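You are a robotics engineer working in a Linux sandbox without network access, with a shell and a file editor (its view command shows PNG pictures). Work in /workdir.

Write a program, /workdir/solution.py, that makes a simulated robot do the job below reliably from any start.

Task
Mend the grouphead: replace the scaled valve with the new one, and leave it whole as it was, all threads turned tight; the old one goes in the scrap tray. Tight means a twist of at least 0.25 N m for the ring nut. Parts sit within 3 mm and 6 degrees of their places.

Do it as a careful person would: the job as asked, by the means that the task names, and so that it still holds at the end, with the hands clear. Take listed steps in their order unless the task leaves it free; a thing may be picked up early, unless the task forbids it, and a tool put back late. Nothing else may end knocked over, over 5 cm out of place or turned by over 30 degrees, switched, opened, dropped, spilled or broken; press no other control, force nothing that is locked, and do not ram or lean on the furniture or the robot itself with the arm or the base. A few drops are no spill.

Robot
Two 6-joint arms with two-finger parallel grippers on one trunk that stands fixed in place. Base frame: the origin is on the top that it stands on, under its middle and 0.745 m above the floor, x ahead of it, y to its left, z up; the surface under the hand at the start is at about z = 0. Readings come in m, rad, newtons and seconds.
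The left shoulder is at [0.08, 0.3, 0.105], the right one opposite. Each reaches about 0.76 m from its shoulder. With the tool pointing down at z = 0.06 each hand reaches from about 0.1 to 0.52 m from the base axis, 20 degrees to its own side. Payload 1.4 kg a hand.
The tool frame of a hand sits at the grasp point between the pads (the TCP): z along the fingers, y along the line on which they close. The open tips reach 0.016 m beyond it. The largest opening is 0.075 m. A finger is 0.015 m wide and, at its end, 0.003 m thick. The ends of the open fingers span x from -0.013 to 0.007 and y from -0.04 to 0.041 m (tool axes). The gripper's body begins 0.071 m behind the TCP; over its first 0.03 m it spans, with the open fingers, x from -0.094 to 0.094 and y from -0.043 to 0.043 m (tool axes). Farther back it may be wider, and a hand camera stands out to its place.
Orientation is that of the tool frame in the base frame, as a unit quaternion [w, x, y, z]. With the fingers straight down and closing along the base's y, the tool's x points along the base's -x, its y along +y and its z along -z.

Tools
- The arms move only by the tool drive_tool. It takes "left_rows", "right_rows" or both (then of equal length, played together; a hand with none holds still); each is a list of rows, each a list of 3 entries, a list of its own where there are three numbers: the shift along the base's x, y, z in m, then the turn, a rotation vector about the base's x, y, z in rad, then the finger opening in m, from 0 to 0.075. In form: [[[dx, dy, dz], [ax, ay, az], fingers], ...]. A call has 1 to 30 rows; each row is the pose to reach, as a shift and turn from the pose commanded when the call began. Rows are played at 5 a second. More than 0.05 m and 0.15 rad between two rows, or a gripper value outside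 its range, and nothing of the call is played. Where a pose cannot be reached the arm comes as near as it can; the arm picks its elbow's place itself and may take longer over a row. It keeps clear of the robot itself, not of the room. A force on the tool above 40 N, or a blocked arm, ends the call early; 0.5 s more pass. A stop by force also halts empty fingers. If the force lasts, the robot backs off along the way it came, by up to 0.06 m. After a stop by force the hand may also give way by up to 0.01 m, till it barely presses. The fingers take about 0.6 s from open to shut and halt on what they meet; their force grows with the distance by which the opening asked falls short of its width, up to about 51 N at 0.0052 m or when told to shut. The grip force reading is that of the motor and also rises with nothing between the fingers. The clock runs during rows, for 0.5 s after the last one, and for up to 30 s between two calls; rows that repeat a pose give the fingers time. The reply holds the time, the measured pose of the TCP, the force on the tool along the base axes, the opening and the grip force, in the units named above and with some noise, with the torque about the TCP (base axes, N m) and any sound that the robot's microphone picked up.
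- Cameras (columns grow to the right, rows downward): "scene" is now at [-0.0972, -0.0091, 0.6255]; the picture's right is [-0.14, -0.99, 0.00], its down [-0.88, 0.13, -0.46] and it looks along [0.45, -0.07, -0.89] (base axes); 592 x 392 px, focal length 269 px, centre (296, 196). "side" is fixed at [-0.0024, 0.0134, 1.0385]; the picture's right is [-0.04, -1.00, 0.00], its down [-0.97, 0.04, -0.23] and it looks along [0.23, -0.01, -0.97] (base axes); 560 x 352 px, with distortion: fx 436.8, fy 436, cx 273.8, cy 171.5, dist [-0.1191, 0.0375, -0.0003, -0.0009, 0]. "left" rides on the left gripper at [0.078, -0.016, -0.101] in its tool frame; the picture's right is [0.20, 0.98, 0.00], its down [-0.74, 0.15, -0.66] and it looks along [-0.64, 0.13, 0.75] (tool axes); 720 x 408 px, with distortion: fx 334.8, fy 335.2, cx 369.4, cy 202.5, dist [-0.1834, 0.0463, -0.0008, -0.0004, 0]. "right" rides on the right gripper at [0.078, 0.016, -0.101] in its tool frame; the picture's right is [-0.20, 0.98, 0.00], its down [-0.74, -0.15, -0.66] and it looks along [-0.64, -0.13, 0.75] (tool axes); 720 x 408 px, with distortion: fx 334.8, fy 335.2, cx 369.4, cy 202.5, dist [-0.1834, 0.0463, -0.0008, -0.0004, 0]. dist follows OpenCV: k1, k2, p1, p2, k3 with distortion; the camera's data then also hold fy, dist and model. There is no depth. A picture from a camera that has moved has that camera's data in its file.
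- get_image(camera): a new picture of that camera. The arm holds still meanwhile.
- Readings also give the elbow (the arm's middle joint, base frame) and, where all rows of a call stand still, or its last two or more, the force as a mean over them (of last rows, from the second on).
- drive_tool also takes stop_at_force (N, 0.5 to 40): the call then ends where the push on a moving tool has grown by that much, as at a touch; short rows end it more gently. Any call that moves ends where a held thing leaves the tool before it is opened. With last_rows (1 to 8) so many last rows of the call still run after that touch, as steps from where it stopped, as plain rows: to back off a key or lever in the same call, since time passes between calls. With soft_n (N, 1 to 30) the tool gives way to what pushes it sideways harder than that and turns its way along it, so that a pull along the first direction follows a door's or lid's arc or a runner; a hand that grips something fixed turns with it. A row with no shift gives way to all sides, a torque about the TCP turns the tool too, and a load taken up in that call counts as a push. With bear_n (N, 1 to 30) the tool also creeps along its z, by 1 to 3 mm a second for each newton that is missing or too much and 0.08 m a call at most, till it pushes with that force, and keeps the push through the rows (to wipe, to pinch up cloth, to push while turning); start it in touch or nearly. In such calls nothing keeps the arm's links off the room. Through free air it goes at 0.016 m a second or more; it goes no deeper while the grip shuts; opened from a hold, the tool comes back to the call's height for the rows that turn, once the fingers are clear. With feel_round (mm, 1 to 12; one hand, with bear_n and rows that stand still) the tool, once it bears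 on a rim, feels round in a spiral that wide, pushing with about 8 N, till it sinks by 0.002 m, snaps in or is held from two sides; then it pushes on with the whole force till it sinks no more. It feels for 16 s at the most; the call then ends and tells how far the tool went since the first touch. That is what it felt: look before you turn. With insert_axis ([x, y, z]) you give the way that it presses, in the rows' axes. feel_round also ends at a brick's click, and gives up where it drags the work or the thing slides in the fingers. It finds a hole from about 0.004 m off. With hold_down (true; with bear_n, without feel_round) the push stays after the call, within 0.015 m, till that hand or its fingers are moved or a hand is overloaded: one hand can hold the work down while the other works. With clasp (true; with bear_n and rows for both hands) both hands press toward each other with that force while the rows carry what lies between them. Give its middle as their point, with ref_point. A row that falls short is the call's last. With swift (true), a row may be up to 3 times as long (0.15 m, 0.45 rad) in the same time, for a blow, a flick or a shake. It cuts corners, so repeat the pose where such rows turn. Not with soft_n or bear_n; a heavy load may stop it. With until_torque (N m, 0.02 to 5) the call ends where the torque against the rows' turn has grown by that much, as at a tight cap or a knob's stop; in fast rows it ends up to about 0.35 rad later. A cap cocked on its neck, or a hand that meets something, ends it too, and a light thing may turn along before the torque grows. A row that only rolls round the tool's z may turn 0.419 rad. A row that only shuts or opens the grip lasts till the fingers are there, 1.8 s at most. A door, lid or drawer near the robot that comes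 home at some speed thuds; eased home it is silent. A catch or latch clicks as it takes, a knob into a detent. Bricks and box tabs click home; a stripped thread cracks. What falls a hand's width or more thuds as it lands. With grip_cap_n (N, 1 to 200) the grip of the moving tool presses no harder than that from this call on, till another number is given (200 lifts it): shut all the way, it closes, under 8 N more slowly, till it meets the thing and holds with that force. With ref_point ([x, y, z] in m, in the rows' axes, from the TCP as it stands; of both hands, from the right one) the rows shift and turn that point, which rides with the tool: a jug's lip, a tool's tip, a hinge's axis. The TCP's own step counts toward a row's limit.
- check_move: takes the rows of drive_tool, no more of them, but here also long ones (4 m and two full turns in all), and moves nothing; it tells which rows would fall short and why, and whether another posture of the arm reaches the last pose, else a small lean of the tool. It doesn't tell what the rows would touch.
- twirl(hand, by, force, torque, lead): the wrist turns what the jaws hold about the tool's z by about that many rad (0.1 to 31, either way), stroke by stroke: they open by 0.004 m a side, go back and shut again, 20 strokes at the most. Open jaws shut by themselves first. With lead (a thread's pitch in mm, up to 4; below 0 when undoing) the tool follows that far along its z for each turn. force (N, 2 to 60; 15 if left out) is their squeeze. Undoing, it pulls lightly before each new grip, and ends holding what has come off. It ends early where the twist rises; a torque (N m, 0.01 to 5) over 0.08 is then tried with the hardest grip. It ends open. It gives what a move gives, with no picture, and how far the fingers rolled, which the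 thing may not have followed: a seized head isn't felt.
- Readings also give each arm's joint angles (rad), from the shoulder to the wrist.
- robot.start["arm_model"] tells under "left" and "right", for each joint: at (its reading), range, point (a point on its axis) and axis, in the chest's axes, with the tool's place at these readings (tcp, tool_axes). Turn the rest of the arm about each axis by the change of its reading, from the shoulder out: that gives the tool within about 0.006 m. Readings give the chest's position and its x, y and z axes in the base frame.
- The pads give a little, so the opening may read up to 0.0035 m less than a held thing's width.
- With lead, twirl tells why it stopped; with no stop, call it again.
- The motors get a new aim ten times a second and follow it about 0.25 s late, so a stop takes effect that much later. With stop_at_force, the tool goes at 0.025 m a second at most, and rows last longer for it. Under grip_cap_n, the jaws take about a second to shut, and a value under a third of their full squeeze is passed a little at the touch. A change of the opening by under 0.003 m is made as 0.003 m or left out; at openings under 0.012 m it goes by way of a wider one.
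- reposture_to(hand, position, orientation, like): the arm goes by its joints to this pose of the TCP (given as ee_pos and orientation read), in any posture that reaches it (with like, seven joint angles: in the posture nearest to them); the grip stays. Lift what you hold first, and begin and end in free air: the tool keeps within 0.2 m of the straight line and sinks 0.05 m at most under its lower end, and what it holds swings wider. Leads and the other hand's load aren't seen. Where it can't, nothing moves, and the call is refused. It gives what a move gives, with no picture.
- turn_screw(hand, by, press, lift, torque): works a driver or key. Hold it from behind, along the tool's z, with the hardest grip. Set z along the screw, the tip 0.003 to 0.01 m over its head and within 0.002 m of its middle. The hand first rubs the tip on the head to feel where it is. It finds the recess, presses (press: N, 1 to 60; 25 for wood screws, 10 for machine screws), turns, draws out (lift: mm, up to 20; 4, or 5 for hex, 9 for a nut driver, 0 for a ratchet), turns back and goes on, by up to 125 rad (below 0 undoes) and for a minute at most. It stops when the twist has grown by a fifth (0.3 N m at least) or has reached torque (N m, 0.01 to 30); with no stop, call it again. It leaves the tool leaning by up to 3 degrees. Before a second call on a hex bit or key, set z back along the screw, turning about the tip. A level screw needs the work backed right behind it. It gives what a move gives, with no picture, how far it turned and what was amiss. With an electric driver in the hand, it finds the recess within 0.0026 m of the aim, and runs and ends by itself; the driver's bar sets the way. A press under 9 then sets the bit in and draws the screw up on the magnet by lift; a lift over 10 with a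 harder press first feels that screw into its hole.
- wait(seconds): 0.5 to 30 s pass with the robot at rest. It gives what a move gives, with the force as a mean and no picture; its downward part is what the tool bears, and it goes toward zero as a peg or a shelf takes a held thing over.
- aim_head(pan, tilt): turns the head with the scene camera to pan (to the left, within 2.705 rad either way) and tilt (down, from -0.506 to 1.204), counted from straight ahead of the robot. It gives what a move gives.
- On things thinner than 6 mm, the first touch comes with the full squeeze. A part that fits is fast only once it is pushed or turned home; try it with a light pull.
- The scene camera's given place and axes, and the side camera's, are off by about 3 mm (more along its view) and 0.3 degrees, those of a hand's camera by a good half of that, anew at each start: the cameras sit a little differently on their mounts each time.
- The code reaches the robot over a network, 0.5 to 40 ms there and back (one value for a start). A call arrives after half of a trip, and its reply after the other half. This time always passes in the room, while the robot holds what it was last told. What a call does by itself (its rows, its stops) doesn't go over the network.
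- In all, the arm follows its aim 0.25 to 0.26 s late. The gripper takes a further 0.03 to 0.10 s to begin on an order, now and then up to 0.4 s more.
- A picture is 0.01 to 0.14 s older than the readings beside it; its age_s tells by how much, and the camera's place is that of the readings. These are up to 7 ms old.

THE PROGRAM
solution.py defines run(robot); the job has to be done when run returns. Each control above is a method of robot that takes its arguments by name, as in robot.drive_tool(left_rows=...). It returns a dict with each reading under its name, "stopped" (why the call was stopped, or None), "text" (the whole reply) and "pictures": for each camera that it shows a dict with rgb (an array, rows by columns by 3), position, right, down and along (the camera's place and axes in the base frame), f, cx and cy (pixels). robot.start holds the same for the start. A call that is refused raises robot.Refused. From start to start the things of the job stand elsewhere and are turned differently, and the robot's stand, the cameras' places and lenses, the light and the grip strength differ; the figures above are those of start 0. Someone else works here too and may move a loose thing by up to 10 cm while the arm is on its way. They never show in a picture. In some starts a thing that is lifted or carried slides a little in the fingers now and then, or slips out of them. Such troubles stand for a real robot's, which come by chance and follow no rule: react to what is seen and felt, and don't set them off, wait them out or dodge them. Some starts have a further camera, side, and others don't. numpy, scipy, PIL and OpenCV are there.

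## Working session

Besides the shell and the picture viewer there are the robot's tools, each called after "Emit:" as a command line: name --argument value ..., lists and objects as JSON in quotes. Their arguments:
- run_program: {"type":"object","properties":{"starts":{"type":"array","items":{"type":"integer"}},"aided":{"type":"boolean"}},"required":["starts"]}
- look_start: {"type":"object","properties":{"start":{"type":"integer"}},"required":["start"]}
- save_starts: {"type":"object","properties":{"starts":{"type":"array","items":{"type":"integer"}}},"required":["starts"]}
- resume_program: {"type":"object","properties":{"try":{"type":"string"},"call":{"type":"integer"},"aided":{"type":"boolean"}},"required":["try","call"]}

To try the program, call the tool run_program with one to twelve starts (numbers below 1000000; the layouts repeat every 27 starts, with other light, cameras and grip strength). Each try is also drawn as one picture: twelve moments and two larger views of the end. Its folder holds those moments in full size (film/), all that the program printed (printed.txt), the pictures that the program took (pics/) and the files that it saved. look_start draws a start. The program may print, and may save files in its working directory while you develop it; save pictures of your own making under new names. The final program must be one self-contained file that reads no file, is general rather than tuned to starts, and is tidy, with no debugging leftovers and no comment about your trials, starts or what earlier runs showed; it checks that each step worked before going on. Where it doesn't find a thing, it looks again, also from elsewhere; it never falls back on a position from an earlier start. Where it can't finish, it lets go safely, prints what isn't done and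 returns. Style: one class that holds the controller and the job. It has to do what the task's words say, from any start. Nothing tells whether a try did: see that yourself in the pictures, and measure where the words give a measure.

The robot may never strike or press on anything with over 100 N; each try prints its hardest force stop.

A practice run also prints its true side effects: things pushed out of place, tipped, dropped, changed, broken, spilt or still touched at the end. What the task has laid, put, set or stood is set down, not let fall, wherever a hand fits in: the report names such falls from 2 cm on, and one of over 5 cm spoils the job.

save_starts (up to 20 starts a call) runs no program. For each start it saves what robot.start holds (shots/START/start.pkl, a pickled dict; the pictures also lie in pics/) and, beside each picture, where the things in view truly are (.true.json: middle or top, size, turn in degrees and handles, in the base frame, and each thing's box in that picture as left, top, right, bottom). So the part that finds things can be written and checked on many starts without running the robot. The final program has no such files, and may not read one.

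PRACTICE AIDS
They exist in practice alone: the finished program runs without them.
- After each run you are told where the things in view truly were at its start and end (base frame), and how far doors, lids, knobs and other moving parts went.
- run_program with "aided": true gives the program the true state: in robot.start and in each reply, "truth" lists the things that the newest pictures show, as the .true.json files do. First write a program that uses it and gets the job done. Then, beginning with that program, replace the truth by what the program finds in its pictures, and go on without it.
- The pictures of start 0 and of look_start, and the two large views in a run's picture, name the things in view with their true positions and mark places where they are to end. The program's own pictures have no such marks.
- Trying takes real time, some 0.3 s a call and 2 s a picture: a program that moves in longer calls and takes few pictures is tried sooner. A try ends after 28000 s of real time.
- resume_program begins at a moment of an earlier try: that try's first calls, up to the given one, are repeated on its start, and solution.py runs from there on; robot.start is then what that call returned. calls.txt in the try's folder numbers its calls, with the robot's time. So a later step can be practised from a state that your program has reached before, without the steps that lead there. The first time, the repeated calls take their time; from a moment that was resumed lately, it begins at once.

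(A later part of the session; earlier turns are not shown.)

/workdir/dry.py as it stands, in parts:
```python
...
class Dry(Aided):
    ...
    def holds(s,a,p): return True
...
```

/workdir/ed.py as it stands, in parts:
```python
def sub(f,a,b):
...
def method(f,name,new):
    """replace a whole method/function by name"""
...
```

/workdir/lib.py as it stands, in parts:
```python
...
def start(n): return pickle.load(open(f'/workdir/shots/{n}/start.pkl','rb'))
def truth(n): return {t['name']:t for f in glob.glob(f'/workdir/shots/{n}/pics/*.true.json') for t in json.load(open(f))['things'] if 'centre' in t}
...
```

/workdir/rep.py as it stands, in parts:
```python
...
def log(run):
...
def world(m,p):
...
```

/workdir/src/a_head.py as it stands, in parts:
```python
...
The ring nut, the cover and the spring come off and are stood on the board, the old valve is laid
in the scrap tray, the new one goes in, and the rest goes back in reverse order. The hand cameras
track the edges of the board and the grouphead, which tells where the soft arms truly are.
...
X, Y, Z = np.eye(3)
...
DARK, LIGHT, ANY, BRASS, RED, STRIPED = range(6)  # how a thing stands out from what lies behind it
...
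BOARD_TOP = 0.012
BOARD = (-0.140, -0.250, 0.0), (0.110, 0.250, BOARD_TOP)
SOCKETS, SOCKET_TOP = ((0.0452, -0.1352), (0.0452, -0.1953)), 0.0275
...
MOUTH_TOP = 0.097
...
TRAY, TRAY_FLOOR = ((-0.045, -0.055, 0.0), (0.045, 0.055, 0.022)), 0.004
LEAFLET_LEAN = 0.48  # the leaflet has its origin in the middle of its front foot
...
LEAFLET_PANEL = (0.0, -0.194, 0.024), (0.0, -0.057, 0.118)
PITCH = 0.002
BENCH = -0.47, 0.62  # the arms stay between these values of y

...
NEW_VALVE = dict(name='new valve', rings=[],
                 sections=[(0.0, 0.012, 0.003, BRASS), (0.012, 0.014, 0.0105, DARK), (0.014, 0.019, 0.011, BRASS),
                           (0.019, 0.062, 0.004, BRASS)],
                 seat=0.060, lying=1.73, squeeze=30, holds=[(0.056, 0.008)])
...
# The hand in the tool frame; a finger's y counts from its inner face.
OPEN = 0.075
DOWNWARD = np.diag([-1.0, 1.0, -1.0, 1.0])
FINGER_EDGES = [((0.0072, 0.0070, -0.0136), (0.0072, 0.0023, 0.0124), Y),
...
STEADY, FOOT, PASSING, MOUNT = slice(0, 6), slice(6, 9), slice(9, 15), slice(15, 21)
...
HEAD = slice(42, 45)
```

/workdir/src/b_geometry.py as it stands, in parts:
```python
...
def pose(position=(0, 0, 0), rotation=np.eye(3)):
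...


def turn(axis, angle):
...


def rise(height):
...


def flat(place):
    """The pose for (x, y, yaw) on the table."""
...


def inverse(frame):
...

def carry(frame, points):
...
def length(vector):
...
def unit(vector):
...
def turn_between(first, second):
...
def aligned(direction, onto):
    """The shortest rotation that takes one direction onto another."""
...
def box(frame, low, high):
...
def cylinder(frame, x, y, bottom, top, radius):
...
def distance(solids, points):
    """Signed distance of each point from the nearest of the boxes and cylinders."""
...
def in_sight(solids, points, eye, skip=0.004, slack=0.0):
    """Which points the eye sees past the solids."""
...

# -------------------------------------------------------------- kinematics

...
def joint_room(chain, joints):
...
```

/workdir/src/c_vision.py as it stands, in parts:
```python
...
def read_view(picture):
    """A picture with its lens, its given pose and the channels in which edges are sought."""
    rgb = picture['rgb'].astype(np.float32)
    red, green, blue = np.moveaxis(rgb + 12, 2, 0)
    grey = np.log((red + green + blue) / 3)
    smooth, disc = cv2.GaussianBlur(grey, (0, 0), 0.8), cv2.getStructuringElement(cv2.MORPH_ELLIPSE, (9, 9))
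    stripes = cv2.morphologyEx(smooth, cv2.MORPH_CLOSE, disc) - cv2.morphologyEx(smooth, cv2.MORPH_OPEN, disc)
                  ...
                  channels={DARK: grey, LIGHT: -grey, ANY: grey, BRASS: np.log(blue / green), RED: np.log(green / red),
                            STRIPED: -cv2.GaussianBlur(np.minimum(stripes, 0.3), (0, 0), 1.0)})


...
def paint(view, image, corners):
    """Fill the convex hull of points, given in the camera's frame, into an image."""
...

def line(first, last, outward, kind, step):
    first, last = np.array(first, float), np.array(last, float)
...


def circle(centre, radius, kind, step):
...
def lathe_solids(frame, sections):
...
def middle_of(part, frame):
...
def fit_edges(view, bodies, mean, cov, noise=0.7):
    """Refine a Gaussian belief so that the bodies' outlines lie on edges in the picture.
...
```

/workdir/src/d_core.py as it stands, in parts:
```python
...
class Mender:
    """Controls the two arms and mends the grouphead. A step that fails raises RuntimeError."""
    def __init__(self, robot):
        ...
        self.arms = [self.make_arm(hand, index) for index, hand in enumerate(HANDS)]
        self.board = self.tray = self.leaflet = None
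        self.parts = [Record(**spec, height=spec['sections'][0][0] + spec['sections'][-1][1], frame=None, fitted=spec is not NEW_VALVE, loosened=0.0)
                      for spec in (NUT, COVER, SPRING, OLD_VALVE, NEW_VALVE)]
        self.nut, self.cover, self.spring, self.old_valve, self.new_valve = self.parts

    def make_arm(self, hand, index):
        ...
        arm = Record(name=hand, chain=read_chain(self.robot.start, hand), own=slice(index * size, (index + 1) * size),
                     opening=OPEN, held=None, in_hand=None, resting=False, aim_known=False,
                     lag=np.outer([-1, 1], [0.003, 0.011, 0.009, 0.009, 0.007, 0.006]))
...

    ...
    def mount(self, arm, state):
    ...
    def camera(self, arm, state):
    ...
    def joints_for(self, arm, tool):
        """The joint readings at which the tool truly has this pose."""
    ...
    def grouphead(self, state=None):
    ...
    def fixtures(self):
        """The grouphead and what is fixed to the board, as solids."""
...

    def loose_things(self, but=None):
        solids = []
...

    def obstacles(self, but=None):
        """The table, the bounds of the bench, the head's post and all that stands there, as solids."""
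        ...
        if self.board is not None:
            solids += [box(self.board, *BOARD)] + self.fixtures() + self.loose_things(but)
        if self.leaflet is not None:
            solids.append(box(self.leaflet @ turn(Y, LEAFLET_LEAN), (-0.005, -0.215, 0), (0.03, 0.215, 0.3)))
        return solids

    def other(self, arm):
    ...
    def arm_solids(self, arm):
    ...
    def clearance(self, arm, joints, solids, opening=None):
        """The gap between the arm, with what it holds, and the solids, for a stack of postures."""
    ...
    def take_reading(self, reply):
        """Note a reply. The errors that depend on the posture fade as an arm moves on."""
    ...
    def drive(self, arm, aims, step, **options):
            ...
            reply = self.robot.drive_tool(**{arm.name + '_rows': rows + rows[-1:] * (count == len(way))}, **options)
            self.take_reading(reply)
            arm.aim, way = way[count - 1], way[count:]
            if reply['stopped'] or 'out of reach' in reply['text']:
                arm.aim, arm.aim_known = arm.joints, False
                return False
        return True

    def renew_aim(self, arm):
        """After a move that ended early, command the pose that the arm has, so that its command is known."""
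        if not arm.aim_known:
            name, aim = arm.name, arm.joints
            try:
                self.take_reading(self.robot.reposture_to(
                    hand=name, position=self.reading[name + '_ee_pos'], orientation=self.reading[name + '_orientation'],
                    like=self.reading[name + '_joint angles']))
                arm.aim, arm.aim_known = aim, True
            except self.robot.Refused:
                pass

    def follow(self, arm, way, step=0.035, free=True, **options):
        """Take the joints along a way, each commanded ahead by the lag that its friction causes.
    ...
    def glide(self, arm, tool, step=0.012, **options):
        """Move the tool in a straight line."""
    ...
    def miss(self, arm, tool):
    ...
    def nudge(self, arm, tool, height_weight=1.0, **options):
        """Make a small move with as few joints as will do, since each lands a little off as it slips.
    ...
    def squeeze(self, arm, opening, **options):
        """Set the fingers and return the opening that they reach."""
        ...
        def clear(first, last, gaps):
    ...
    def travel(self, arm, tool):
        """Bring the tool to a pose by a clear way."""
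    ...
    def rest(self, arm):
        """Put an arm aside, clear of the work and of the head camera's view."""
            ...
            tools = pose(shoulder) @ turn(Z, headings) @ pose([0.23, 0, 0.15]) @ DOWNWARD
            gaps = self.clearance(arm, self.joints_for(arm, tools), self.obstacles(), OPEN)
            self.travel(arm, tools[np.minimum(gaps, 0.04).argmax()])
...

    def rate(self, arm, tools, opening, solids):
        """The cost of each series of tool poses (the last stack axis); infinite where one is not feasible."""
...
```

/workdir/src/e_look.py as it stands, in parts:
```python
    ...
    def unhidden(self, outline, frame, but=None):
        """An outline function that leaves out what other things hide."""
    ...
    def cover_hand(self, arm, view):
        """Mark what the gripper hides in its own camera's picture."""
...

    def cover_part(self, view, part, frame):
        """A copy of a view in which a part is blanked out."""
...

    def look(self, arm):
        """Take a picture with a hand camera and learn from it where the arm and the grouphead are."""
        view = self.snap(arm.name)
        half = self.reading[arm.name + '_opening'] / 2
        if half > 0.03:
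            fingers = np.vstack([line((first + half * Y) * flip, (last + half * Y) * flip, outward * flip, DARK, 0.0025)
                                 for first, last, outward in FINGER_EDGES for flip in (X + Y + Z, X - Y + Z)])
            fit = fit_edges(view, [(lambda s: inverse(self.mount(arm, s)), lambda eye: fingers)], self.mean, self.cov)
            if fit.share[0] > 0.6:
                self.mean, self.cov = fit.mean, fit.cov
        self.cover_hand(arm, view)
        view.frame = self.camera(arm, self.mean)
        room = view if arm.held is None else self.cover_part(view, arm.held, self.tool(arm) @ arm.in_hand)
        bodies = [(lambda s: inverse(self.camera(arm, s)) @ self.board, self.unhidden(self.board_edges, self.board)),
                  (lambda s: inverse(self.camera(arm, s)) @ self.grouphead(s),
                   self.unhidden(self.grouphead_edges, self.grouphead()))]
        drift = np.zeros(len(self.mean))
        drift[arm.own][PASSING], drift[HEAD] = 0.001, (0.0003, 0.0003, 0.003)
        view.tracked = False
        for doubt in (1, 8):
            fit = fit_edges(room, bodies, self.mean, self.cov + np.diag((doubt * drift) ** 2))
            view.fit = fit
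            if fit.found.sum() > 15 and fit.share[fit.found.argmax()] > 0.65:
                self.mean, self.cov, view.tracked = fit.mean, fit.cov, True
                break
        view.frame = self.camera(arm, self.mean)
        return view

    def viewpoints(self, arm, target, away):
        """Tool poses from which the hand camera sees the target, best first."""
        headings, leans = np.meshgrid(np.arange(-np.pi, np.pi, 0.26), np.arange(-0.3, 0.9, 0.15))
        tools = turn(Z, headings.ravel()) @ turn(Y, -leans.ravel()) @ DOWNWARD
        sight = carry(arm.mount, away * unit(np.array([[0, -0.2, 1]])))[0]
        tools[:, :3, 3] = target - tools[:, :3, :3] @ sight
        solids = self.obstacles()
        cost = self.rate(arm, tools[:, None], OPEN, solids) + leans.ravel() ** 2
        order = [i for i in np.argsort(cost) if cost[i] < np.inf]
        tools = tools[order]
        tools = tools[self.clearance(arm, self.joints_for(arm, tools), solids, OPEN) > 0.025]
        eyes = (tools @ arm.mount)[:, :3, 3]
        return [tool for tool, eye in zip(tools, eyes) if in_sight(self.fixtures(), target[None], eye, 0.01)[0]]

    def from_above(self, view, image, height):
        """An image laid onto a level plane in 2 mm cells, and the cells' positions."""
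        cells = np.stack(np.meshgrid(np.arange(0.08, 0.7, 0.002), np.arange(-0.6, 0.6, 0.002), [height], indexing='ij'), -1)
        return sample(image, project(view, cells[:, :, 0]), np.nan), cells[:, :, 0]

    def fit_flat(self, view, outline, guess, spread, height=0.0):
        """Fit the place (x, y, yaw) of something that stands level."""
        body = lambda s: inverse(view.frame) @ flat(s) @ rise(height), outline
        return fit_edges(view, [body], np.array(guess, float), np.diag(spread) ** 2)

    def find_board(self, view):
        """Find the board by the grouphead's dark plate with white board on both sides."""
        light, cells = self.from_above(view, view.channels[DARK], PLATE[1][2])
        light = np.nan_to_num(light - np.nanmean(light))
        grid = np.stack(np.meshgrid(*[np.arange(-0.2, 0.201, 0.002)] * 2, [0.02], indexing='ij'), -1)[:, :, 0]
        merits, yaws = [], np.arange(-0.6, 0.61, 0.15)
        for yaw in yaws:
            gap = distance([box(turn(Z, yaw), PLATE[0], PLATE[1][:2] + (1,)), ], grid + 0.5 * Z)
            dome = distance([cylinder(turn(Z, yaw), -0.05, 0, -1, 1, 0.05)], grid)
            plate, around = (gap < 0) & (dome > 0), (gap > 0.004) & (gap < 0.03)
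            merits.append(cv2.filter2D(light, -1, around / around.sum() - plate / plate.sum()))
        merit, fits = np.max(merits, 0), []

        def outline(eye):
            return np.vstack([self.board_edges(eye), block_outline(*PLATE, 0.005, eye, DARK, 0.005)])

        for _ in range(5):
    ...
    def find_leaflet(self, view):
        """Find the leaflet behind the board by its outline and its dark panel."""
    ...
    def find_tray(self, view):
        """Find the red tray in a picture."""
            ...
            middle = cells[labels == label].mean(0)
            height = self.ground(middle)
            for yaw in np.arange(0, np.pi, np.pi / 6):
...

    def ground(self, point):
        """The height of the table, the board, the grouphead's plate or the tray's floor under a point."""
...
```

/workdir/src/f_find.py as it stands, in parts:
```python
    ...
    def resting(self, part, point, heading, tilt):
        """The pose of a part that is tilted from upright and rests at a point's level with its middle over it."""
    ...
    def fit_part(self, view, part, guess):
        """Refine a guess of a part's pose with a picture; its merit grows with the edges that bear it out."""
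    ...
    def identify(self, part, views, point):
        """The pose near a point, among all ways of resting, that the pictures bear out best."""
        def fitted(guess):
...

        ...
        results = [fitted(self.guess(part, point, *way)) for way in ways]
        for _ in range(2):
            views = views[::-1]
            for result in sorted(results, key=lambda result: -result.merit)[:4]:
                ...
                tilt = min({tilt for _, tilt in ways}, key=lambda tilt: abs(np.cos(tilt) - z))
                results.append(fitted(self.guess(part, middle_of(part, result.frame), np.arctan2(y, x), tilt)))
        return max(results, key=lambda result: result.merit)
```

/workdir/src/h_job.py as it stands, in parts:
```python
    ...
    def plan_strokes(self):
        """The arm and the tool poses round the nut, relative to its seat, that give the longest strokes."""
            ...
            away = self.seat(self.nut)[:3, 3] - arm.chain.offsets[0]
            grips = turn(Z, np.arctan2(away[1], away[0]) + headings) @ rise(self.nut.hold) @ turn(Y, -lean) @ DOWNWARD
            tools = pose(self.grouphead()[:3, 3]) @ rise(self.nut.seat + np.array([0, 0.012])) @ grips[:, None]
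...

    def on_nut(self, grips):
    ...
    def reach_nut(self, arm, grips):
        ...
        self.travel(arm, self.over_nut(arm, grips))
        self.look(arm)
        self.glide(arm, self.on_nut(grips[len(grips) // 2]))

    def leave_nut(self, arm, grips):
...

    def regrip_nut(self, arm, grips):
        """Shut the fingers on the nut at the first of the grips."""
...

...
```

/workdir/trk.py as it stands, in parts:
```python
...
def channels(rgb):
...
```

```bash
cd /workdir; python - <<'E'
import ed
C='src/c_vision.py';D='src/d_core.py';L='src/e_look.py';F='src/f_find.py'
ed.sub(C,'def line(first','''def blanked(view, solids, margin):
    """A copy of a view in which the solids are blanked out."""
    blind = view.blind.copy()
    for into, half in solids:
        half = half + margin
        if len(half) == 2:
            corners = np.vstack([circle(z * Z, half[0], ANY, half[0] / 2)[:, :3] for z in (-half[1], half[1])])
        else:
            corners = half * np.array(list(product((-1, 1), repeat=3)))
        paint(view, blind, carry(inverse(into @ view.frame), corners))
    return Record(**{**vars(view), 'blind': blind})


def line(first''')
ed.sub(C,"-cv2.GaussianBlur(np.minimum(stripes, 0.3), (0, 0), 1.0)","-2 * cv2.GaussianBlur(np.minimum(stripes, 0.3), (0, 0), 1.0)")
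ed.method(L,'cover_part','')
ed.method(L,'look','''
    def look(self, arm):
        """Take a picture with a hand camera and learn from it where the arm and the grouphead are."""
        view = self.snap(arm.name)
        half = self.reading[arm.name + '_opening'] / 2
        if half > 0.03:
            fingers = np.vstack([line((first + half * Y) * flip, (last + half * Y) * flip, outward * flip, DARK, 0.0025)
                                 for first, last, outward in FINGER_EDGES for flip in (X + Y + Z, X - Y + Z)])
            fit = fit_edges(view, [(lambda s: inverse(self.mount(arm, s)), lambda eye: fingers)], self.mean, self.cov)
            if fit.share[0] > 0.6:
                self.mean, self.cov = fit.mean, fit.cov
        self.cover_hand(arm, view)
        view.frame = self.camera(arm, self.mean)
        view.tracked = self.board is not None and self.track(arm, view)
        view.frame = self.camera(arm, self.mean)
        return view

    def track(self, arm, view):
        """Update the belief from the edges of board and grouphead. True if the grouphead was seen."""
        if arm.held is not None:
            view = blanked(view, lathe_solids(self.tool(arm) @ arm.in_hand, arm.held.sections), 0.002)
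        bodies = [(lambda s: inverse(self.camera(arm, s)) @ self.board, self.unhidden(self.board_edges, self.board)),
                  (lambda s: inverse(self.camera(arm, s)) @ self.grouphead(s),
                   self.unhidden(self.grouphead_edges, self.grouphead()))]
        drift = np.zeros(len(self.mean))
        drift[arm.own][PASSING], drift[HEAD] = 0.001, (0.0003, 0.0003, 0.003)
        for doubt in (1, 8):
            fit = fit_edges(view, bodies, self.mean, self.cov + np.diag((doubt * drift) ** 2))
            if fit.found.sum() > max(15, 0.62 * fit.count.sum()):
                self.mean, self.cov = fit.mean, fit.cov
                return fit.found[1] > max(12, 0.5 * fit.count[1])
        return False
''')
ed.method(L,'viewpoints','''
    def viewpoints(self, arm, target, away):
        """Tool poses from which the hand camera sees the target, best first."""
        headings, leans = np.meshgrid(np.arange(-np.pi, np.pi, 0.26), np.arange(-0.3, 0.9, 0.15))
        tools = turn(Z, headings.ravel()) @ turn(Y, -leans.ravel()) @ DOWNWARD
        sight = carry(arm.mount, away * unit(np.array([[0, -0.2, 1]])))[0]
        tools[:, :3, 3] = target - tools[:, :3, :3] @ sight
        solids = self.obstacles()
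        cost = self.rate(arm, tools[:, None], OPEN, solids) + leans.ravel() ** 2
        tools = tools[[i for i in np.argsort(cost) if cost[i] < np.inf]]
        if len(tools):
            tools = tools[self.clearance(arm, self.joints_for(arm, tools), solids) > 0.025]
        return [tool for tool in tools if in_sight(solids, target[None], (tool @ arm.mount)[:3, 3], 0.03)[0]]

    def views_of(self, target, distances, arms=None):
        """Pictures of a place from different sides, by the nearer hand as far as it can take them."""
        taken = []
        for away in distances:
            for arm in arms or sorted(self.arms, key=lambda arm: length(arm.chain.offsets[0] - target)):
                tools = [tool for tool in self.viewpoints(arm, target, away)
                         if all(length(turn_between(tool, other)) > 0.8 for other in taken)]
                if tools:
                    self.rest(self.other(arm))
                    arm.opening = OPEN if arm.held is None else arm.opening
                    self.travel(arm, tools[0])
                    taken.append(tools[0])
                    yield self.look(arm)
                    break

    def overview(self):
        """A picture from the head with both arms out of the way."""
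        for arm in self.arms:
            self.rest(arm)
        return self.snap('scene')

    def seek(self, name, find, view):
        """Find a thing in a picture, or else in further ones from the head and the hands."""
        def views():
            yield view
            yield self.overview()
            for y in (0.1, -0.1):
                yield from self.views_of(np.array([0.3, y, 0.08]), (0.34, 0.3))

        for found in map(find, views()):
            if found is not None:
                return found
        raise RuntimeError(f'the {name} is not to be seen')
''')
ed.sub(L,'''    def ground(self''','''    def tray_stays(self, view):
        """Check the tray's place in a hand's picture, and find it anew if it is not there."""
        before, (x, y, height) = self.tray, self.tray[:3, 3]
        guess = x, y, np.arctan2(before[1, 0], before[0, 0])
        fit = self.fit_flat(view, self.unhidden(self.tray_edges, before), guess, (0.006, 0.006, 0.06), height)
        if fit.found[0] > max(12, 0.5 * fit.count[0]):
            self.tray = flat(fit.mean) @ rise(height)
            return length((self.tray - before)[:3, 3]) < 0.01
        self.tray = None
        self.tray = self.seek('scrap tray', self.find_tray, view)
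        return False

    def ground(self''')
ed.sub(L,"height = self.ground(middle)","height = min(self.ground(middle), BOARD_TOP)")

ed.sub(F,'''        for _ in range(2):
            views''','''        for along in (-0.004, 0.004):
            views''')
ed.sub(F,'''                results.append(fitted(self.guess(part, middle_of(part, result.frame), np.arctan2(y, x), tilt)))
        return max(results, key=lambda result: result.merit)
''','''                middle = middle_of(part, result.frame @ rise(along))
                results.append(fitted(self.guess(part, middle, np.arctan2(y, x), tilt)))
        return max(results, key=lambda result: result.merit)

    def clues(self, part):
        """Places where the head camera sees brass or a change, likeliest first, and then those hidden from it."""
        view, before = self.overview(), self.scene
        self.scene = view
        if part.sections[-1][3] == BRASS:
            image = np.median(view.channels[BRASS]) - view.channels[BRASS] - 0.2
        else:
            change = np.log(view.rgb + 12) - np.log(before.rgb + 12)
            image = np.abs(cv2.GaussianBlur(change, (0, 0), 0.9) - cv2.GaussianBlur(change, (0, 0), 8)).max(2) - 0.07
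        known = [solid for arm in self.arms for solid in self.arm_solids(arm)] + self.part_solids(but=part)
        known += [cylinder(self.grouphead(), 0, 0, 0.085, 0.105, 0.023), self.leaflet_solid()]
        heat, cells = self.from_above(view, np.clip(image, 0, 0.3) * (blanked(view, known, 0.004).blind == 0), 0.025)
        heat = cv2.GaussianBlur(np.nan_to_num(heat), (0, 0), 5) * (distance([box(self.board, *BOARD)], cells) < 0.17)
        heat *= (heat > 0.004) * np.exp(-length((cells - part.last_seen)[..., :2]) / 0.2)
        points = []
        while heat.max() > 0 and len(points) < 4:
            points.append(cells[np.unravel_index(heat.argmax(), heat.shape)])
            heat[length(cells - points[-1]) < 0.04] = 0
        cells = cells[::10, ::10].reshape(-1, 3)
        cells = cells[(distance(self.fixtures(), cells + 0.01 * Z) > 0.004) & (length(cells - self.board[:3, 3]) < 0.16)]
        hidden = cells[~in_sight(self.fixtures() + self.loose_things(but=part), cells, view.frame[:3, 3], 0.01, 0.004)]
        return points + sorted(hidden, key=lambda cell: length(cell - part.last_seen))

    def on_stack(self, part):
        """The pose in which a part is seen on the grouphead's mouth, and how well it is seen."""
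        views = list(self.views_of(middle_of(part, self.seat(part)) * [1, 1, 0] + 0.125 * Z, (0.19, 0.17)))
        results = []
        for height in (0.0, 0.01, 0.02, 0.03):
            guess = Record(frame=self.seat(part) @ rise(height), merit=0.0,
                           cov=np.diag([0.001 + 0.15 * height] * 2 + [0.004] + [0.03 + 6 * height] * 2 + [0.01]) ** 2)
            for view in views:
                guess = self.fit_part(view, part, guess)
            results.append(guess)
        return max(results, key=lambda result: result.merit), len(views)

    def near(self, part, point):
        """The pose in which a part is seen resting near a point, and how well it is seen."""
        views = list(self.views_of(point, (0.22, 0.18)))
        return self.identify(part, views, point), len(views)

    def sightings(self, part):
        from_stack = length((part.last_seen - self.board[:3, 3])[:2]) < 0.05
        if from_stack:
            yield self.on_stack(part)
        for point in self.clues(part):
            yield self.near(part, point)

    def find(self, part):
        """Search for a part whose place is not known."""
        best, most = None, 0.6
        for result, views in self.sightings(part):
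            merit = result.merit / max(views, 1.2)
            if merit > most and all(length(middle_of(part, result.frame) - miss) > 0.01 for miss in part.missed_at):
                best, most = result, merit
            if most > 0.85:
                break
        if best is None:
            part.missed_at = []
            raise RuntimeError(f'the {part.name} is not to be seen')
        upside_down = part is self.spring and best.frame[2, 2] < -0.5
        part.frame = best.frame @ rise(part.height) @ turn(X, np.pi) if upside_down else best.frame

    def lose(self, part, frame):
        part.frame, part.fitted, part.last_seen = None, False, middle_of(part, frame)

    def confirm(self, part, view):
        """Check and refine a loose part's pose from close by."""
        guess = Record(frame=part.frame, merit=0.0, cov=np.diag([0.002, 0.002, 0.001, 0.02, 0.02, 0.06]) ** 2)
        result = self.fit_part(view, part, guess)
        if result.seen < 0.45:
            self.lose(part, part.frame)
            raise RuntimeError(f'the {part.name} is no longer where it was')
        part.frame = result.frame

    def measure_held(self, arm, view):
        """See how the held part has slid or swung between the fingers."""
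        tool = self.tool(arm)
        frame = tool @ arm.in_hand
        swing = tool[:3, 1]
        modes = np.array([[*0.003 * frame[:3, 2], 0, 0, 0], [*0.001 * np.cross(swing, frame[:3, 2]), 0, 0, 0],
                          0.04 * np.r_[np.cross(swing, middle_of(arm.held, frame) - tool[:3, 3]), swing],
                          [*0.0005 * swing, 0, 0, 0], [0, 0, 0, *0.01 * np.cross(swing, frame[:3, 2])]])
        result = self.fit_part(view, arm.held, Record(frame=frame, merit=0.0, cov=modes.T @ modes))
        if result.seen > 0.4:
            arm.in_hand = inverse(tool) @ result.frame
        return result
''')

ed.method(D,'loose_things','''
    def part_solids(self, but=None):
        frames = [(part, self.seat(part) if part.fitted else part.frame) for part in self.parts if part is not but]
        return [solid for part, frame in frames if frame is not None for solid in lathe_solids(frame, part.sections)]

    def loose_things(self, but=None):
        if self.tray is None:
            return self.part_solids(but)
        (x0, y0, _), (x1, y1, top) = TRAY
        walls = (((x0, y0, 0), (x1, y1, TRAY_FLOOR)), ((x0, y0, 0), (x0 + 0.005, y1, top)), ((x1 - 0.005, y0, 0), (x1, y1, top)),
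                 ((x0, y0, 0), (x1, y0 + 0.005, top)), ((x0, y1 - 0.005, 0), (x1, y1, top)))
        return self.part_solids(but) + [box(self.tray, *corners) for corners in walls]

    def leaflet_solid(self):
        """The leaflet or, as long as it is not found, all the room where it may stand."""
        if self.leaflet is None:
            return box(self.board @ pose(0.14 * X) @ turn(Y, LEAFLET_LEAN), (0, -0.45, 0), (0.1, 0.45, 0.3))
        return box(self.leaflet @ turn(Y, LEAFLET_LEAN), (-0.005, -0.215, 0), (0.03, 0.215, 0.3))
''')
ed.sub(D,'''            solids += [box(self.board, *BOARD)] + self.fixtures() + self.loose_things(but)
        if self.leaflet is not None:
            solids.append(box(self.leaflet @ turn(Y, LEAFLET_LEAN), (-0.005, -0.215, 0), (0.03, 0.215, 0.3)))
''','''            solids += [box(self.board, *BOARD), self.leaflet_solid()] + self.fixtures() + self.loose_things(but)
''')
ed.sub(D,'''        self.board = self.tray = self.leaflet = None
        self.parts = [Record(**spec, height=spec['sections'][0][0] + spec['sections'][-1][1], frame=None, fitted=spec is not NEW_VALVE, loosened=0.0)
''','''        self.board = self.tray = self.leaflet = self.scene = None
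        self.parts = [Record(**spec, height=spec['sections'][0][0] + spec['sections'][-1][1], fitted=spec is not NEW_VALVE,
                             frame=None, loosened=0.0, last_seen=None, missed_at=[])
''')
ed.sub(D,"opening=OPEN, held=None, in_hand=None, resting=False","opening=OPEN, held=None, in_hand=None, width=0.0, resting=False")
ed.sub(D,'''            self.take_reading(reply)
            arm.aim, way = way[count - 1], way[count:]
            if reply['stopped'] or 'out of reach' in reply['text']:
                arm.aim, arm.aim_known = arm.joints, False
                return False
        return True
''','''            self.take_reading(reply)
            arm.aim, way = way[count - 1], way[count:]
            early = bool(reply['stopped']) or 'out of reach' in reply['text']
            if early:
                arm.aim, arm.aim_known = arm.joints, False
            self.check_hold(arm)
            if early:
                return False
        return True

    def check_hold(self, arm):
        if arm.held is not None and self.reading[arm.name + '_opening'] < arm.width - 0.005:
            part, arm.held = arm.held, None
            self.lose(part, self.tool(arm) @ arm.in_hand)
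            raise RuntimeError(f'the {part.name} slipped out of the fingers')
''')
ed.sub(D,'''            except self.robot.Refused:
                pass
''','''            except self.robot.Refused:
                return
            self.check_hold(arm)
''')
ed.sub(D,"gaps = self.clearance(arm, self.joints_for(arm, tools), self.obstacles(), OPEN)","gaps = self.clearance(arm, self.joints_for(arm, tools), self.obstacles(), OPEN)")
E
cat > src/g_handle.py <<'E'

    # ---- handling the parts

    def station(self, part, frames=None, cost=0.0):
        """Poses at which a part may be taken or left, by default its seat, with the way up from them."""
        seat = frames is None
        frames = np.reshape(self.seat(part) if seat else frames, (-1, 4, 4))
        lift = 0.04
        if length((frames[0] - self.grouphead())[:2, 3]) < 0.025:
            tops = [other.seat + other.height for other in self.parts if other.fitted and other is not part]
            lift = max(max(tops + [MOUTH_TOP]) + 0.008 - frames[0, 2, 3], 0.02)
        return Record(frames=frames, cost=cost + np.zeros(len(frames)), lift=lift, seat=seat)

    def free_spots(self, part):
        """Places on the board where a part can stand well clear of everything."""
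        grid = np.array(list(product(np.arange(-0.095, 0.07, 0.04), np.arange(-0.2, 0.21, 0.04), [BOARD_TOP])))
        spots = carry(self.board, grid)
        gap = distance(self.fixtures() + self.loose_things(but=part), spots + 0.01 * Z)
        free = (gap > 0.035) & [self.ground(spot) == BOARD_TOP for spot in spots]
        return self.station(part, pose(spots[free]), 2 * np.exp(-(gap[free] - 0.04) / 0.015))

    def tray_spots(self, part):
        """Poses in which a part lies in the middle of the tray, or nearly lies."""
        if self.tray is None:
            self.tray = self.seek('scrap tray', self.find_tray, self.snap('scene'))
        middle = carry(self.tray, TRAY_FLOOR * Z[None])[0]
        ways = np.array(list(product(np.arange(12) * np.pi / 6, (0.8, 1.05, 1.3))))
        return self.station(part, [self.resting(part, middle, *way) for way in ways], 2 * (1.3 - ways[:, 1]))

    def rate_station(self, arm, part, station, grips, openings, taking):
        """The cost of each grip at each pose of a station, with the fingers open and shut, and the tool's poses."""
        tools = station.frames[:, None] @ grips
        series = rise(np.array([0, station.lift])) @ tools[:, :, None]
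        solids = self.obstacles(but=part)
        cost = station.cost[:, None] + 0.5 * np.arccos(np.clip(-tools[..., 2, 2], -1, 1)) ** 2
        cost += (30 if taking else 1) * tools[..., 2, 1] ** 2
        for opening, poses in zip(openings, (series, series[:, :, :1])):
            worth = cost < station.cost[:, None] + 5
            cost[worth] += self.rate(arm, poses[worth], min(opening, OPEN), solids) / 2
            cost[~worth] = np.inf
        return cost, tools

    def grips(self, part, source, goal):
        """Ways to grip a part, each all round its axis, with the least that they can cost, cheapest first."""
        options = []
        tilts = [np.arccos(np.clip(station.frames[:, 2, 2], -1, 1)) for station in (source, goal)]
        backs = (0.0,) if (np.sin(tilts[0]) < 0.3).all() else (0.0, 0.003, 0.006, 0.009, 0.012)
        for (end, (height, width)), lean in product(enumerate(part.holds), np.arange(0, 1.9, 0.09)):
            pitches = np.array([np.abs(abs(end * np.pi - lean) - tilt).min() for tilt in tilts])
            for back, (margin, cramped) in product(backs, ((0.036, 0.0), (0.014, 1.5))):
                frames = rise(height) @ turn(X, end * np.pi) @ rise(-back) @ ROUND @ turn(Y, -lean) @ DOWNWARD @ rise(-back)
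                extra = 60 * back + 0.3 * lean ** 2 + cramped
                if pitches.max() < 1.65:
                    options.append(Record(frames=frames, width=width, gape=min(OPEN, width + margin), extra=extra,
                                          least=extra + 0.5 * pitches @ pitches))
        return sorted(options, key=lambda option: option.least)

    def plan(self, part, source, goal):
        """The best arm and grip to take a part from one station to another, and the cost from each pose."""
        best = Record(cost=np.inf)
        costs = np.full(len(source.frames), np.inf)
        for grip, arm in product(self.grips(part, source, goal), self.arms):
            if grip.least > best.cost:
                break
            taking, tools = self.rate_station(arm, part, source, grip.frames, (grip.gape, grip.width), True)
            if taking.min() < np.inf:
                leaving, _ = self.rate_station(arm, part, goal, grip.frames, (grip.width + RELEASE, grip.width), False)
                costs = np.minimum(costs, taking.min(1) + leaving.min() + grip.extra)
                if costs.min() < best.cost:
                    index = np.unravel_index(taking.argmin(), taking.shape)
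                    best = Record(cost=costs.min(), arm=arm, tool=tools[index], in_hand=inverse(grip.frames[index[1]]),
                                  width=grip.width, gape=grip.gape)
        best.costs = costs
        return best

    def stopover(self, part, goal, tilt):
        """Free places where a part can be stood or laid, so as to be gripped anew for the goal."""
        spots = self.free_spots(part)
        points = spots.frames[np.argsort(spots.cost)[:12:2], :3, 3]
        stops = self.station(part, [self.resting(part, point, heading, tilt)
                                    for point in points for heading in np.arange(8 if tilt else 1) * np.pi / 4])
        stops.cost = self.plan(part, stops, goal).costs
        return stops

    def tool_at(self, near, in_hand, frame):
        """The tool pose, turned least from a near one, that has a held part's foot and axis at a pose."""
        rotation = aligned(near[:3, :3] @ in_hand[:3, 2], frame[:3, 2]) @ near[:3, :3]
        return pose(frame[:3, 3] - rotation @ in_hand[:3, 3], rotation)

    def lower(self, arm, tool):
        """Go down to a pose and a little beyond, or until something bears. Returns the height left."""
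        height = self.miss(arm, tool)[2]
        for _ in range(20):
            aim, before = max(height - 0.006, -0.004), height
            self.nudge(arm, rise(aim) @ tool, free=False)
            height = self.miss(arm, tool)[2]
            if before - height < 0.0012 or height < -0.002 or (aim == -0.004 and height < 0.001):
                break
        return height

    def feel_round(self, arm):
        """Circle with a light downward push, so that a part that rests on a rim drops in."""
        angles = np.linspace(0, 6 * np.pi, 31)
        radii = 0.0035 * np.sin(angles / 6)
        shifts = np.stack([radii * np.cos(angles), radii * np.sin(angles), np.full(len(angles), -0.004)], 1)
        self.follow(arm, self.joints_for(arm, pose(shifts) @ self.tool(arm)), free=False)

    def let_go(self, arm, opening, lift):
        """Open the fingers and rise clear."""
        tool, arm.held = self.tool(arm), None
        self.squeeze(arm, min(opening, OPEN))
        self.glide(arm, rise(lift) @ tool)

    def take(self, part, source, plan):
        """Pick a part up."""
        arm = plan.arm
        self.rest(self.other(arm))
        arm.opening = plan.gape
        self.travel(arm, rise(source.lift) @ plan.tool)
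        view = self.look(arm)
        if part.fitted:
            self.insist(view)
        else:
            self.confirm(part, view)
        frame = self.seat(part) if part.fitted else part.frame
        tool = self.tool_at(plan.tool, plan.in_hand, frame)
        self.settle(arm, rise(min(0.025, source.lift)) @ tool, 0.002)
        self.settle(arm, tool)
        if abs(self.squeeze(arm, 0.0, grip_cap_n=part.squeeze) - plan.width) > 0.004:
            part.missed_at.append(middle_of(part, frame))
            self.lose(part, frame)
            self.let_go(arm, plan.gape, source.lift)
            raise RuntimeError(f'the fingers missed the {part.name}')
        tool = self.tool(arm)
        in_hand = inverse(tool) @ frame
        arm.in_hand = pose(in_hand[:3, 3] * [1, 0, 1], aligned(Z, unit(in_hand[:3, 2] * [1, 0, 1])))
        arm.held, arm.width = part, plan.width
        part.fitted, part.frame, part.missed_at = False, None, []
        self.glide(arm, rise(source.lift) @ tool, free=False)

    def leave(self, arm, goal):
        """Set the held part down at a station, and let go once it stands there."""
        part = arm.held
        cost, tools = self.rate_station(arm, part, goal, ROUND @ inverse(arm.in_hand), (arm.width + RELEASE, arm.width), False)
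        if cost.min() == np.inf:
            raise RuntimeError(f'the {part.name} cannot be set down there as it is held')
        index = np.unravel_index(cost.argmin(), cost.shape)
        self.travel(arm, rise(goal.lift) @ tools[index])
        view = self.look(arm)
        self.measure_held(arm, view)
        if goal.seat:
            self.insist(view)
        frame = self.seat(part) if goal.seat else goal.frames[index[0]]
        if self.in_tray(part, frame) and not self.tray_stays(view):
            raise RuntimeError('the scrap tray has been moved')
        tool = self.tool_at(tools[index], arm.in_hand, frame)
        self.settle(arm, rise(goal.lift - 0.003 if goal.seat else 0.008) @ tool, 0.0008 if goal.seat else 0.002)
        height = self.lower(arm, tool)
        for _ in range(3):
            if goal.seat and height > 0.003:
                self.feel_round(arm)
                height = self.lower(arm, pose(self.miss(arm, tool) * [1, 1, 0]) @ tool)
        if height > (0.003 if goal.seat else 0.006):
            self.glide(arm, rise(goal.lift) @ tool, free=False)
            raise RuntimeError(f'the {part.name} does not go down')
        part.frame, part.fitted = pose(self.miss(arm, tool) * [1, 1, 0]) @ frame, goal.seat
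        self.let_go(arm, arm.width + RELEASE, goal.lift)

    def in_tray(self, part, frame):
        if self.tray is None or frame is None:
            return False
        return (np.abs(carry(inverse(self.tray), middle_of(part, frame)[None])[0]) < np.subtract(TRAY[1], 0.008 * (X + Y))).all()

    def holder(self, part):
        return next((arm for arm in self.arms if arm.held is part), None)

    def transfer(self, part, goal):
        """Bring a part to a station, or to a stopover where no single grip leads there."""
        if self.holder(part) is None:
            source = self.station(part, None if part.fitted else part.frame)
            plan = self.plan(part, source, goal)
            final = goal
            for tilt in (0.0, part.lying):
                if plan.cost == np.inf:
                    goal = self.stopover(part, final, tilt)
                    plan = self.plan(part, source, goal)
            if plan.cost == np.inf:
                raise RuntimeError(f'no arm can move the {part.name}')
            self.take(part, source, plan)
        self.leave(self.holder(part), goal)

    def bring(self, part, goal, arrived):
        """Handle a part until it has arrived, searching for it whenever it is lost."""
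        for _ in range(4):
            if self.holder(part) is None and part.frame is None and not part.fitted:
                self.find(part)
            if self.holder(part) is None and arrived():
                return
            self.transfer(part, goal(part))
        raise RuntimeError(f'the {part.name} does not stay where it is put')
E
python - <<'E'
import ed
ed.sub('/workdir/src/a_head.py',"OPEN = 0.075\n","OPEN, RELEASE = 0.075, 0.018\n")
ed.sub('/workdir/src/b_geometry.py',"# -------------------------------------------------------------- kinematics","ROUND = turn(Z, np.arange(36) * np.pi / 18)\n\n\n# -------------------------------------------------------------- kinematics")
J='/workdir/src/h_job.py'
s=open(J).read();s=s.replace("rise(self.nut.hold)","rise(self.nut.holds[0][0])");i=s.index('    def regrip_nut');s=s[:i]+'''    def regrip_nut(self, arm, grips, squeeze):
        """Shut the fingers on the nut at the first of the grips."""
        self.swing(arm, grips, 0)
        self.look(arm)
        self.settle(arm, self.on_nut(grips[0]))
        self.squeeze(arm, 0.0, grip_cap_n=squeeze)
        self.check_nut(arm)

    def check_nut(self, arm):
        if abs(self.reading[arm.name + '_opening'] - self.nut.holds[0][1]) > 0.004:
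            raise RuntimeError('the ring nut is not between the fingers')

    def stroke(self, arm, angle, sink=0.0, **options):
        """Turn the held nut along its thread. False if the robot ended the stroke early."""
        first, axis = self.tool(arm), pose(self.seat(self.nut)[:3, 3])
        angles = np.linspace(0, angle, int(abs(angle) / 0.1) + 2)[1:]
        tools = rise(angles * PITCH / (2 * np.pi) - sink) @ axis @ turn(Z, angles) @ inverse(axis) @ first
        whole = self.follow(arm, self.joints_for(arm, tools), free=False, **options)
        turned = (turn_between(first, self.tool(arm))[2] - angle / 2 + np.pi) % (2 * np.pi) - np.pi + angle / 2
        self.nut.loosened = np.clip(self.nut.loosened + turned * PITCH / (2 * np.pi), 0, THREAD)
        self.cov[HEAD, HEAD] += np.diag([0.001, 0.001, 0.02]) ** 2
        self.check_nut(arm)
        return whole

    def rises(self, arm):
        """Try the held nut with a light pull."""
        tool = self.tool(arm)
        self.glide(arm, rise(0.006) @ tool, free=False)
        risen = self.miss(arm, tool)[2]
        self.glide(arm, tool, free=False)
        return risen > 0.0035

    def unscrew(self):
        """Undo the nut until a light pull lifts it."""
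        arm, grips = self.plan_strokes()
        self.reach_nut(arm, grips)
        for _ in range(25):
            self.regrip_nut(arm, grips, self.nut.squeeze)
            self.stroke(arm, 0.1 * (len(grips) - 1))
            free = self.nut.loosened > 0.9 * THREAD and self.rises(arm)
            self.squeeze(arm, OPEN)
            if free:
                return self.leave_nut(arm, grips)
        raise RuntimeError('the ring nut does not come off')

    def tighten(self, arm, grips):
        """Turn the nut on in small steps with the hardest grip. True once it bears the twist."""
        self.regrip_nut(arm, grips[max(0, len(grips) // 2 - 5):], 200)
        first, axis, twists = self.tool(arm), pose(self.seat(self.nut)[:3, 3]), [0.0]
        for angle in np.arange(0.03, 0.8, 0.03):
            self.follow(arm, self.joints_for(arm, axis @ turn(Z, -angle) @ inverse(axis) @ first[None]), free=False)
            twists.append(self.reading[arm.name + '_ft_torque'][2])
            if min(twists[-2:]) > TIGHT:
                break
        self.check_nut(arm)
        self.follow(arm, [arm.joints], free=False)
        self.squeeze(arm, OPEN)
        return min(twists[-2:]) > TIGHT

    def screw_down(self):
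        """Run the nut down its thread and tighten it."""
        arm, grips = self.plan_strokes()
        grips = grips[::-1]
        self.reach_nut(arm, grips)
        for _ in range(25):
            self.regrip_nut(arm, grips, self.nut.squeeze)
            whole = self.stroke(arm, -0.1 * (len(grips) - 1), 0.0015, until_torque=0.3)
            self.squeeze(arm, OPEN)
            if not whole:
                self.renew_aim(arm)
                if self.tighten(arm, grips):
                    return self.leave_nut(arm, grips)
        raise RuntimeError('the ring nut does not get tight')

    # ---- the job

    def survey(self):
        """Find the things from above, and learn each arm's errors from a few looks at the grouphead."""
        view = read_view(self.robot.start['pictures']['scene'])
        self.board = self.seek('grouphead', self.find_board, view)
        self.leaflet = self.find_leaflet(view)
        self.tray = self.find_tray(view)
        for arm in self.arms:
            list(self.views_of(carry(self.board, 0.11 * Z[None])[0], (0.3, 0.25), [arm]))
        self.new_valve.last_seen = carry(self.board, np.array([(*SOCKETS[0], 0)]))[0]
        self.find(self.new_valve)

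    def insist(self, view):
        if not view.tracked:
            raise RuntimeError('the grouphead is not where it was')

    def take_off(self, part):
        """Take a part off the grouphead and stand it on the board."""
        def off():
            return not part.fitted and length((middle_of(part, part.frame) - self.grouphead()[:3, 3])[:2]) > 0.03
        self.bring(part, self.free_spots, off)

    def scrap(self, part):
        """Lay a part in the tray, and see that it lies there."""
        def lies_there():
            if self.in_tray(part, part.frame):
                result, views = self.near(part, middle_of(part, part.frame))
                part.frame = result.frame
                if result.merit < 0.6 * max(views, 1):
                    self.lose(part, part.frame)
                    raise RuntimeError(f'the {part.name} is not seen in the tray')
            return self.in_tray(part, part.frame)
        self.bring(part, self.tray_spots, lies_there)

    def put_in(self, part):
        """Put a part on its seat."""
        self.bring(part, self.station, lambda: part.fitted)

    def back_off(self):
        """After a mishap, open the fingers that hold nothing and rise clear."""
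        for arm in self.arms:
            if arm.held is None and arm.opening == 0:
                self.squeeze(arm, OPEN if self.reading[arm.name + '_opening'] > 0.03 else 0.04)
            if not arm.resting and self.clearance(arm, arm.joints, self.obstacles()) < 0.015:
                ways = rise(np.array([0.04, 0.03, 0.02, 0.01, 0.0])) @ self.tool(arm)
                self.glide(arm, ways[np.argmax(joint_room(arm.chain, self.joints_for(arm, ways)) > 0)], free=False)

    def persist(self, step, *parts):
        """Do a step, taking it up again after each mishap. False if it keeps failing."""
        for attempt in range(10):
            try:
                if attempt:
                    self.back_off()
                step(*parts)
                return True
            except (RuntimeError, self.robot.Refused) as mishap:
                print('Mishap:', mishap)
        return False

    def withdraw(self):
        """Set down whatever is still held, and put both arms aside."""
        for arm in self.arms:
            if arm.held is not None:
                self.leave(arm, self.free_spots(arm.held))
        for arm in self.arms:
            self.rest(arm)

    def mend(self):
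        steps = [('find the things', self.survey), ('undo the ring nut', self.unscrew)]
        steps += [(f'take off the {part.name}', self.take_off, part) for part in (self.nut, self.cover, self.spring)]
        steps += [('lay the scaled valve in the scrap tray', self.scrap, self.old_valve)]
        steps += [(f'fit the {part.name}', self.put_in, part) for part in (self.new_valve, self.spring, self.cover, self.nut)]
        steps += [('tighten the ring nut', self.screw_down)]
        while steps and self.persist(*steps[0][1:]):
            steps.pop(0)
        self.back_off()
        self.persist(self.withdraw)
        print('Not done: ' + '; '.join(step[0] for step in steps) if steps else 'The grouphead is mended.')


def run(robot):
    Mender(robot).mend()
'''
open(J,'w').write(s)
ed.sub(J,"        self.look(arm)\n        self.glide(arm, self.on_nut(grips[len","        self.insist(self.look(arm))\n        self.glide(arm, self.on_nut(grips[len")
ed.sub('/workdir/src/a_head.py',"PITCH = 0.002\n","PITCH, THREAD = 0.002, 0.0064  # the nut's rise for each turn, and until it is free\nTIGHT = 0.55  # the twist in N m as it is read, which includes the wrist's friction\n")
E
cat > harness.py <<'E'
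from lib import *
import time,copy,traceback,os
class Tap:
    """logs all calls"""
    def __init__(s,robot):
        s.r=robot;s.start=robot.start;s.Refused=robot.Refused;s.log=[('start',{},robot.start)];s.truth={};s.note(robot.start);s.n=0;s.hook=None
    def note(s,r):
        for t in r.get('truth',[]) or []:
            if 'centre' in t: s.truth[t['name']]=t
    def __getattr__(s,name):
        def f(**k):
            if s.hook: s.hook(name,k)
            r=getattr(s.r,name)(**k);s.log.append((name,k,r));s.note(r);s.n+=1
            x=[l for l in r['text'].split('\n') if l and not l.startswith(('left_','right_','chest','head','clock','taken','left joints','right joints'))]
            if x: print('   !!',s.n,name,x)
            return r
        return f
def mm(v): return np.round(np.asarray(v)*1000,1)
def tilt(f): return int(round(np.degrees(np.arccos(np.clip(f[2,2],-1,1)))))
_fit_edges=fit_edges;LAST=[None]
import lib
def _spy(*a,**k):
    LAST[0]=_fit_edges(*a,**k);return LAST[0]
lib.fit_edges=_spy
class Dbg(Mender):
    def snap(s,camera):
        v=super().snap(camera)
        if camera=='scene': s.keep('look%03d'%s.robot.n,arm='scene')
        return v
    def look(s,arm):
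        before=s.tool(arm);v=super().look(arm);after=s.tool(arm);f=LAST[0]
        print(f'  look {s.robot.n} {arm.name} ok={v.tracked} found',f.found,f.share.round(2),'jump',mm(after[:3,3]-before[:3,3]),np.degrees(turn_between(before,after)).round(1),'head',mm(s.mean[HEAD]))
        s.keep('look%03d'%s.robot.n,arm=arm.name);return v
    def keep(s,name,**k):
        d={a:b for a,b in vars(s).items() if a!='robot'};d['n']=s.robot.n;d.update(k);d['reading']={a:b for a,b in s.reading.items() if a!='pictures'}
        if d['scene'] is not None: d['scene']=Record(rgb=d['scene'].rgb.astype(np.uint8)) if name.startswith('step') else None
        pickle.dump(d,open(name+'.pkl','wb'))
    def load(s,f):
        d=pickle.load(open(f,'rb'));vars(s).update(d);s.robot.n=d['n']
        if s.scene is not None: s.scene.rgb=s.scene.rgb.astype(np.float32)
    def plan(s,part,source,goal):
        t=time.time();p=super().plan(part,source,goal)
        if p.cost<np.inf: print(f' plan {part.name}: {p.arm.name} cost {p.cost:.2f} lean {180-tilt(p.in_hand)} pitch {180-tilt(p.tool)} gape {p.gape:.3f} inhand',mm(p.in_hand[:3,3]),f'{time.time()-t:.1f}s')
        else: print(' plan',part.name,'none',f'{time.time()-t:.1f}s')
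        return p
    def settle(s,arm,tool,*a):
        n=s.robot.n;super().settle(arm,tool,*a);print(f'  settle {s.robot.n} n={s.robot.n-n} miss',mm(s.miss(arm,tool)))
    def lower(s,arm,tool,*a,**k):
        n=s.robot.n;r=super().lower(arm,tool,*a,**k);print(f' lower {s.robot.n} {arm.held.name} n={s.robot.n-n} miss',mm(s.miss(arm,tool)),'F',s.reading[arm.name+'_ft_force']);return r
    def stroke(s,arm,angle,*a,**k):
        z=s.tool(arm)[2,3];r=super().stroke(arm,angle,*a,**k);R=s.reading
        print(f'  stroke {s.robot.n} {angle:.2f} whole {r} loos {s.nut.loosened*1000:.2f} dz {(s.tool(arm)[2,3]-z)*1000:.1f} F',R[arm.name+'_ft_force'],'T',R[arm.name+'_ft_torque']);return r
    def rises(s,arm):
        r=super().rises(arm);print('  rises',r);return r
    def tighten(s,arm,grips):
        n=s.robot.n;r=super().tighten(arm,grips);print(' tighten',r,'loos',mm(s.nut.loosened),[x[2][arm.name+'_ft_torque'][2] for x in s.robot.log[n-s.robot.n:] if x[0]=='drive_tool'][-16:]);return r
    def versus(s,part,frame):
        t=s.robot.truth.get(part.name);b=s.robot.truth.get('white parts board')
        if not t or not b: return f'tilt {tilt(frame)}'
        b=b['centre'];w=carry(s.board,(np.array(t['centre'])-[b[0]+0.015,b[1],0])[None])[0]
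        return f"err {mm(middle_of(part,frame)-w)} tilt {tilt(frame)}/{t['tilt']}"
    def near(s,part,point):
        t=time.time();r,n=super().near(part,point);print(f' near {s.robot.n} {part.name}',mm(point),f'views {n} merit {r.merit/max(n,1):.2f}',mm(middle_of(part,r.frame)),s.versus(part,r.frame),f'{time.time()-t:.0f}s');return r,n
    def on_stack(s,part):
        r,n=super().on_stack(part);print(f' on_stack {s.robot.n} {part.name} views {n} merit {r.merit/max(n,1):.2f}',mm((r.frame-s.seat(part))[:3,3]),s.versus(part,r.frame));return r,n
    def confirm(s,part,view):
        old=part.frame
        try: super().confirm(part,view)
        finally: print(f' confirm {s.robot.n} {part.name} {LAST[0].found[0]:.0f}/{LAST[0].count[0]:.0f} moved',mm(LAST[0].mean[:3]),'before',s.versus(part,old),'after',s.versus(part,part.frame) if part.frame is not None else '')
    def measure_held(s,arm,view):
        old=s.tool(arm)@arm.in_hand;r=super().measure_held(arm,view)
        print(f' held {s.robot.n} {arm.held.name} seen {r.seen:.2f} foot',mm((r.frame-old)[:3,3]),'before',s.versus(arm.held,old),'after',s.versus(arm.held,r.frame));return r
    def persist(s,step,*parts):
        print('== step',s.robot.n,step.__name__,*[p.name for p in parts]);s.keep('step%03d'%s.robot.n);return super().persist(step,*parts)
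    def back_off(s):
        s.keep('step%03d'%s.robot.n);super().back_off()
def guard(tap,f):
    try: f()
    except Exception: print(traceback.format_exc())
    pickle.dump(tap.log,open('log.pkl','wb'))
    print('\n'*400+'calls',tap.n)
E
cat > solution.py <<'E'
import sys;sys.path.insert(0,'/workdir')
from harness import *
def run(robot):
    tap=Tap(robot);guard(tap,Dbg(tap).mend)
E
cat > t.py <<'E'
from rep import *
class T(Mender):
    def overview(s): return read_view(s.robot.start['pictures']['scene'])
for n in range(27):
    m=T(Record(start=start(n)));v=m.overview();m.board=m.find_board(v);m.leaflet=m.find_leaflet(v);m.tray=m.find_tray(v);m.truth=truth(n)
    m.new_valve.last_seen=carry(m.board,np.array([(*SOCKETS[0],0)]))[0]
    c=m.clues(m.new_valve);t=m.truth.get('new valve');w=world(m,t['centre'])
    print(n,len(c),[int(1000*length((p-w)[:2])) for p in c[:5]],t['tilt'])
E
python t.py
```

```text
0 33 [6, 46, 80, 62, 99] 0
1 27 [2, 42, 110, 125, 185] 0
2 25 [10, 172, 149, 183, 146] 115
3 25 [31, 189, 206, 174, 188] 0
4 27 [6, 47, 123, 136, 151] 0
5 30 [15, 25, 160, 159, 164] 99
6 27 [6, 46, 142, 43, 54] 0
7 29 [5, 45, 55, 68, 134] 0
8 36 [5, 45, 48, 60, 44] 0
9 23 [3, 60, 71, 90, 110] 0
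10 33 [7, 47, 21, 32, 25] 0
11 22 [4, 43, 278, 105, 148] 0
12 27 [10, 50, 177, 193, 175] 0
13 28 [2, 124, 133, 117, 136] 0
14 24 [7, 46, 45, 52, 70] 0
15 29 [5, 45, 109, 96, 123] 0
16 32 [4, 44, 70, 114, 122] 0
17 29 [5, 45, 133, 148, 168] 0
18 22 [6, 34, 99, 118, 162] 0
19 31 [8, 48, 115, 111, 122] 0
20 38 [6, 47, 94, 285, 106] 0
21 27 [5, 35, 185, 204, 279] 99
22 27 [5, 45, 107, 193, 194] 0
23 30 [7, 47, 99, 110, 167] 0
24 26 [10, 30, 75, 79, 76] 99
25 26 [19, 155, 145, 167, 183] 115
26 28 [19, 229, 347, 134, 230] 99
```

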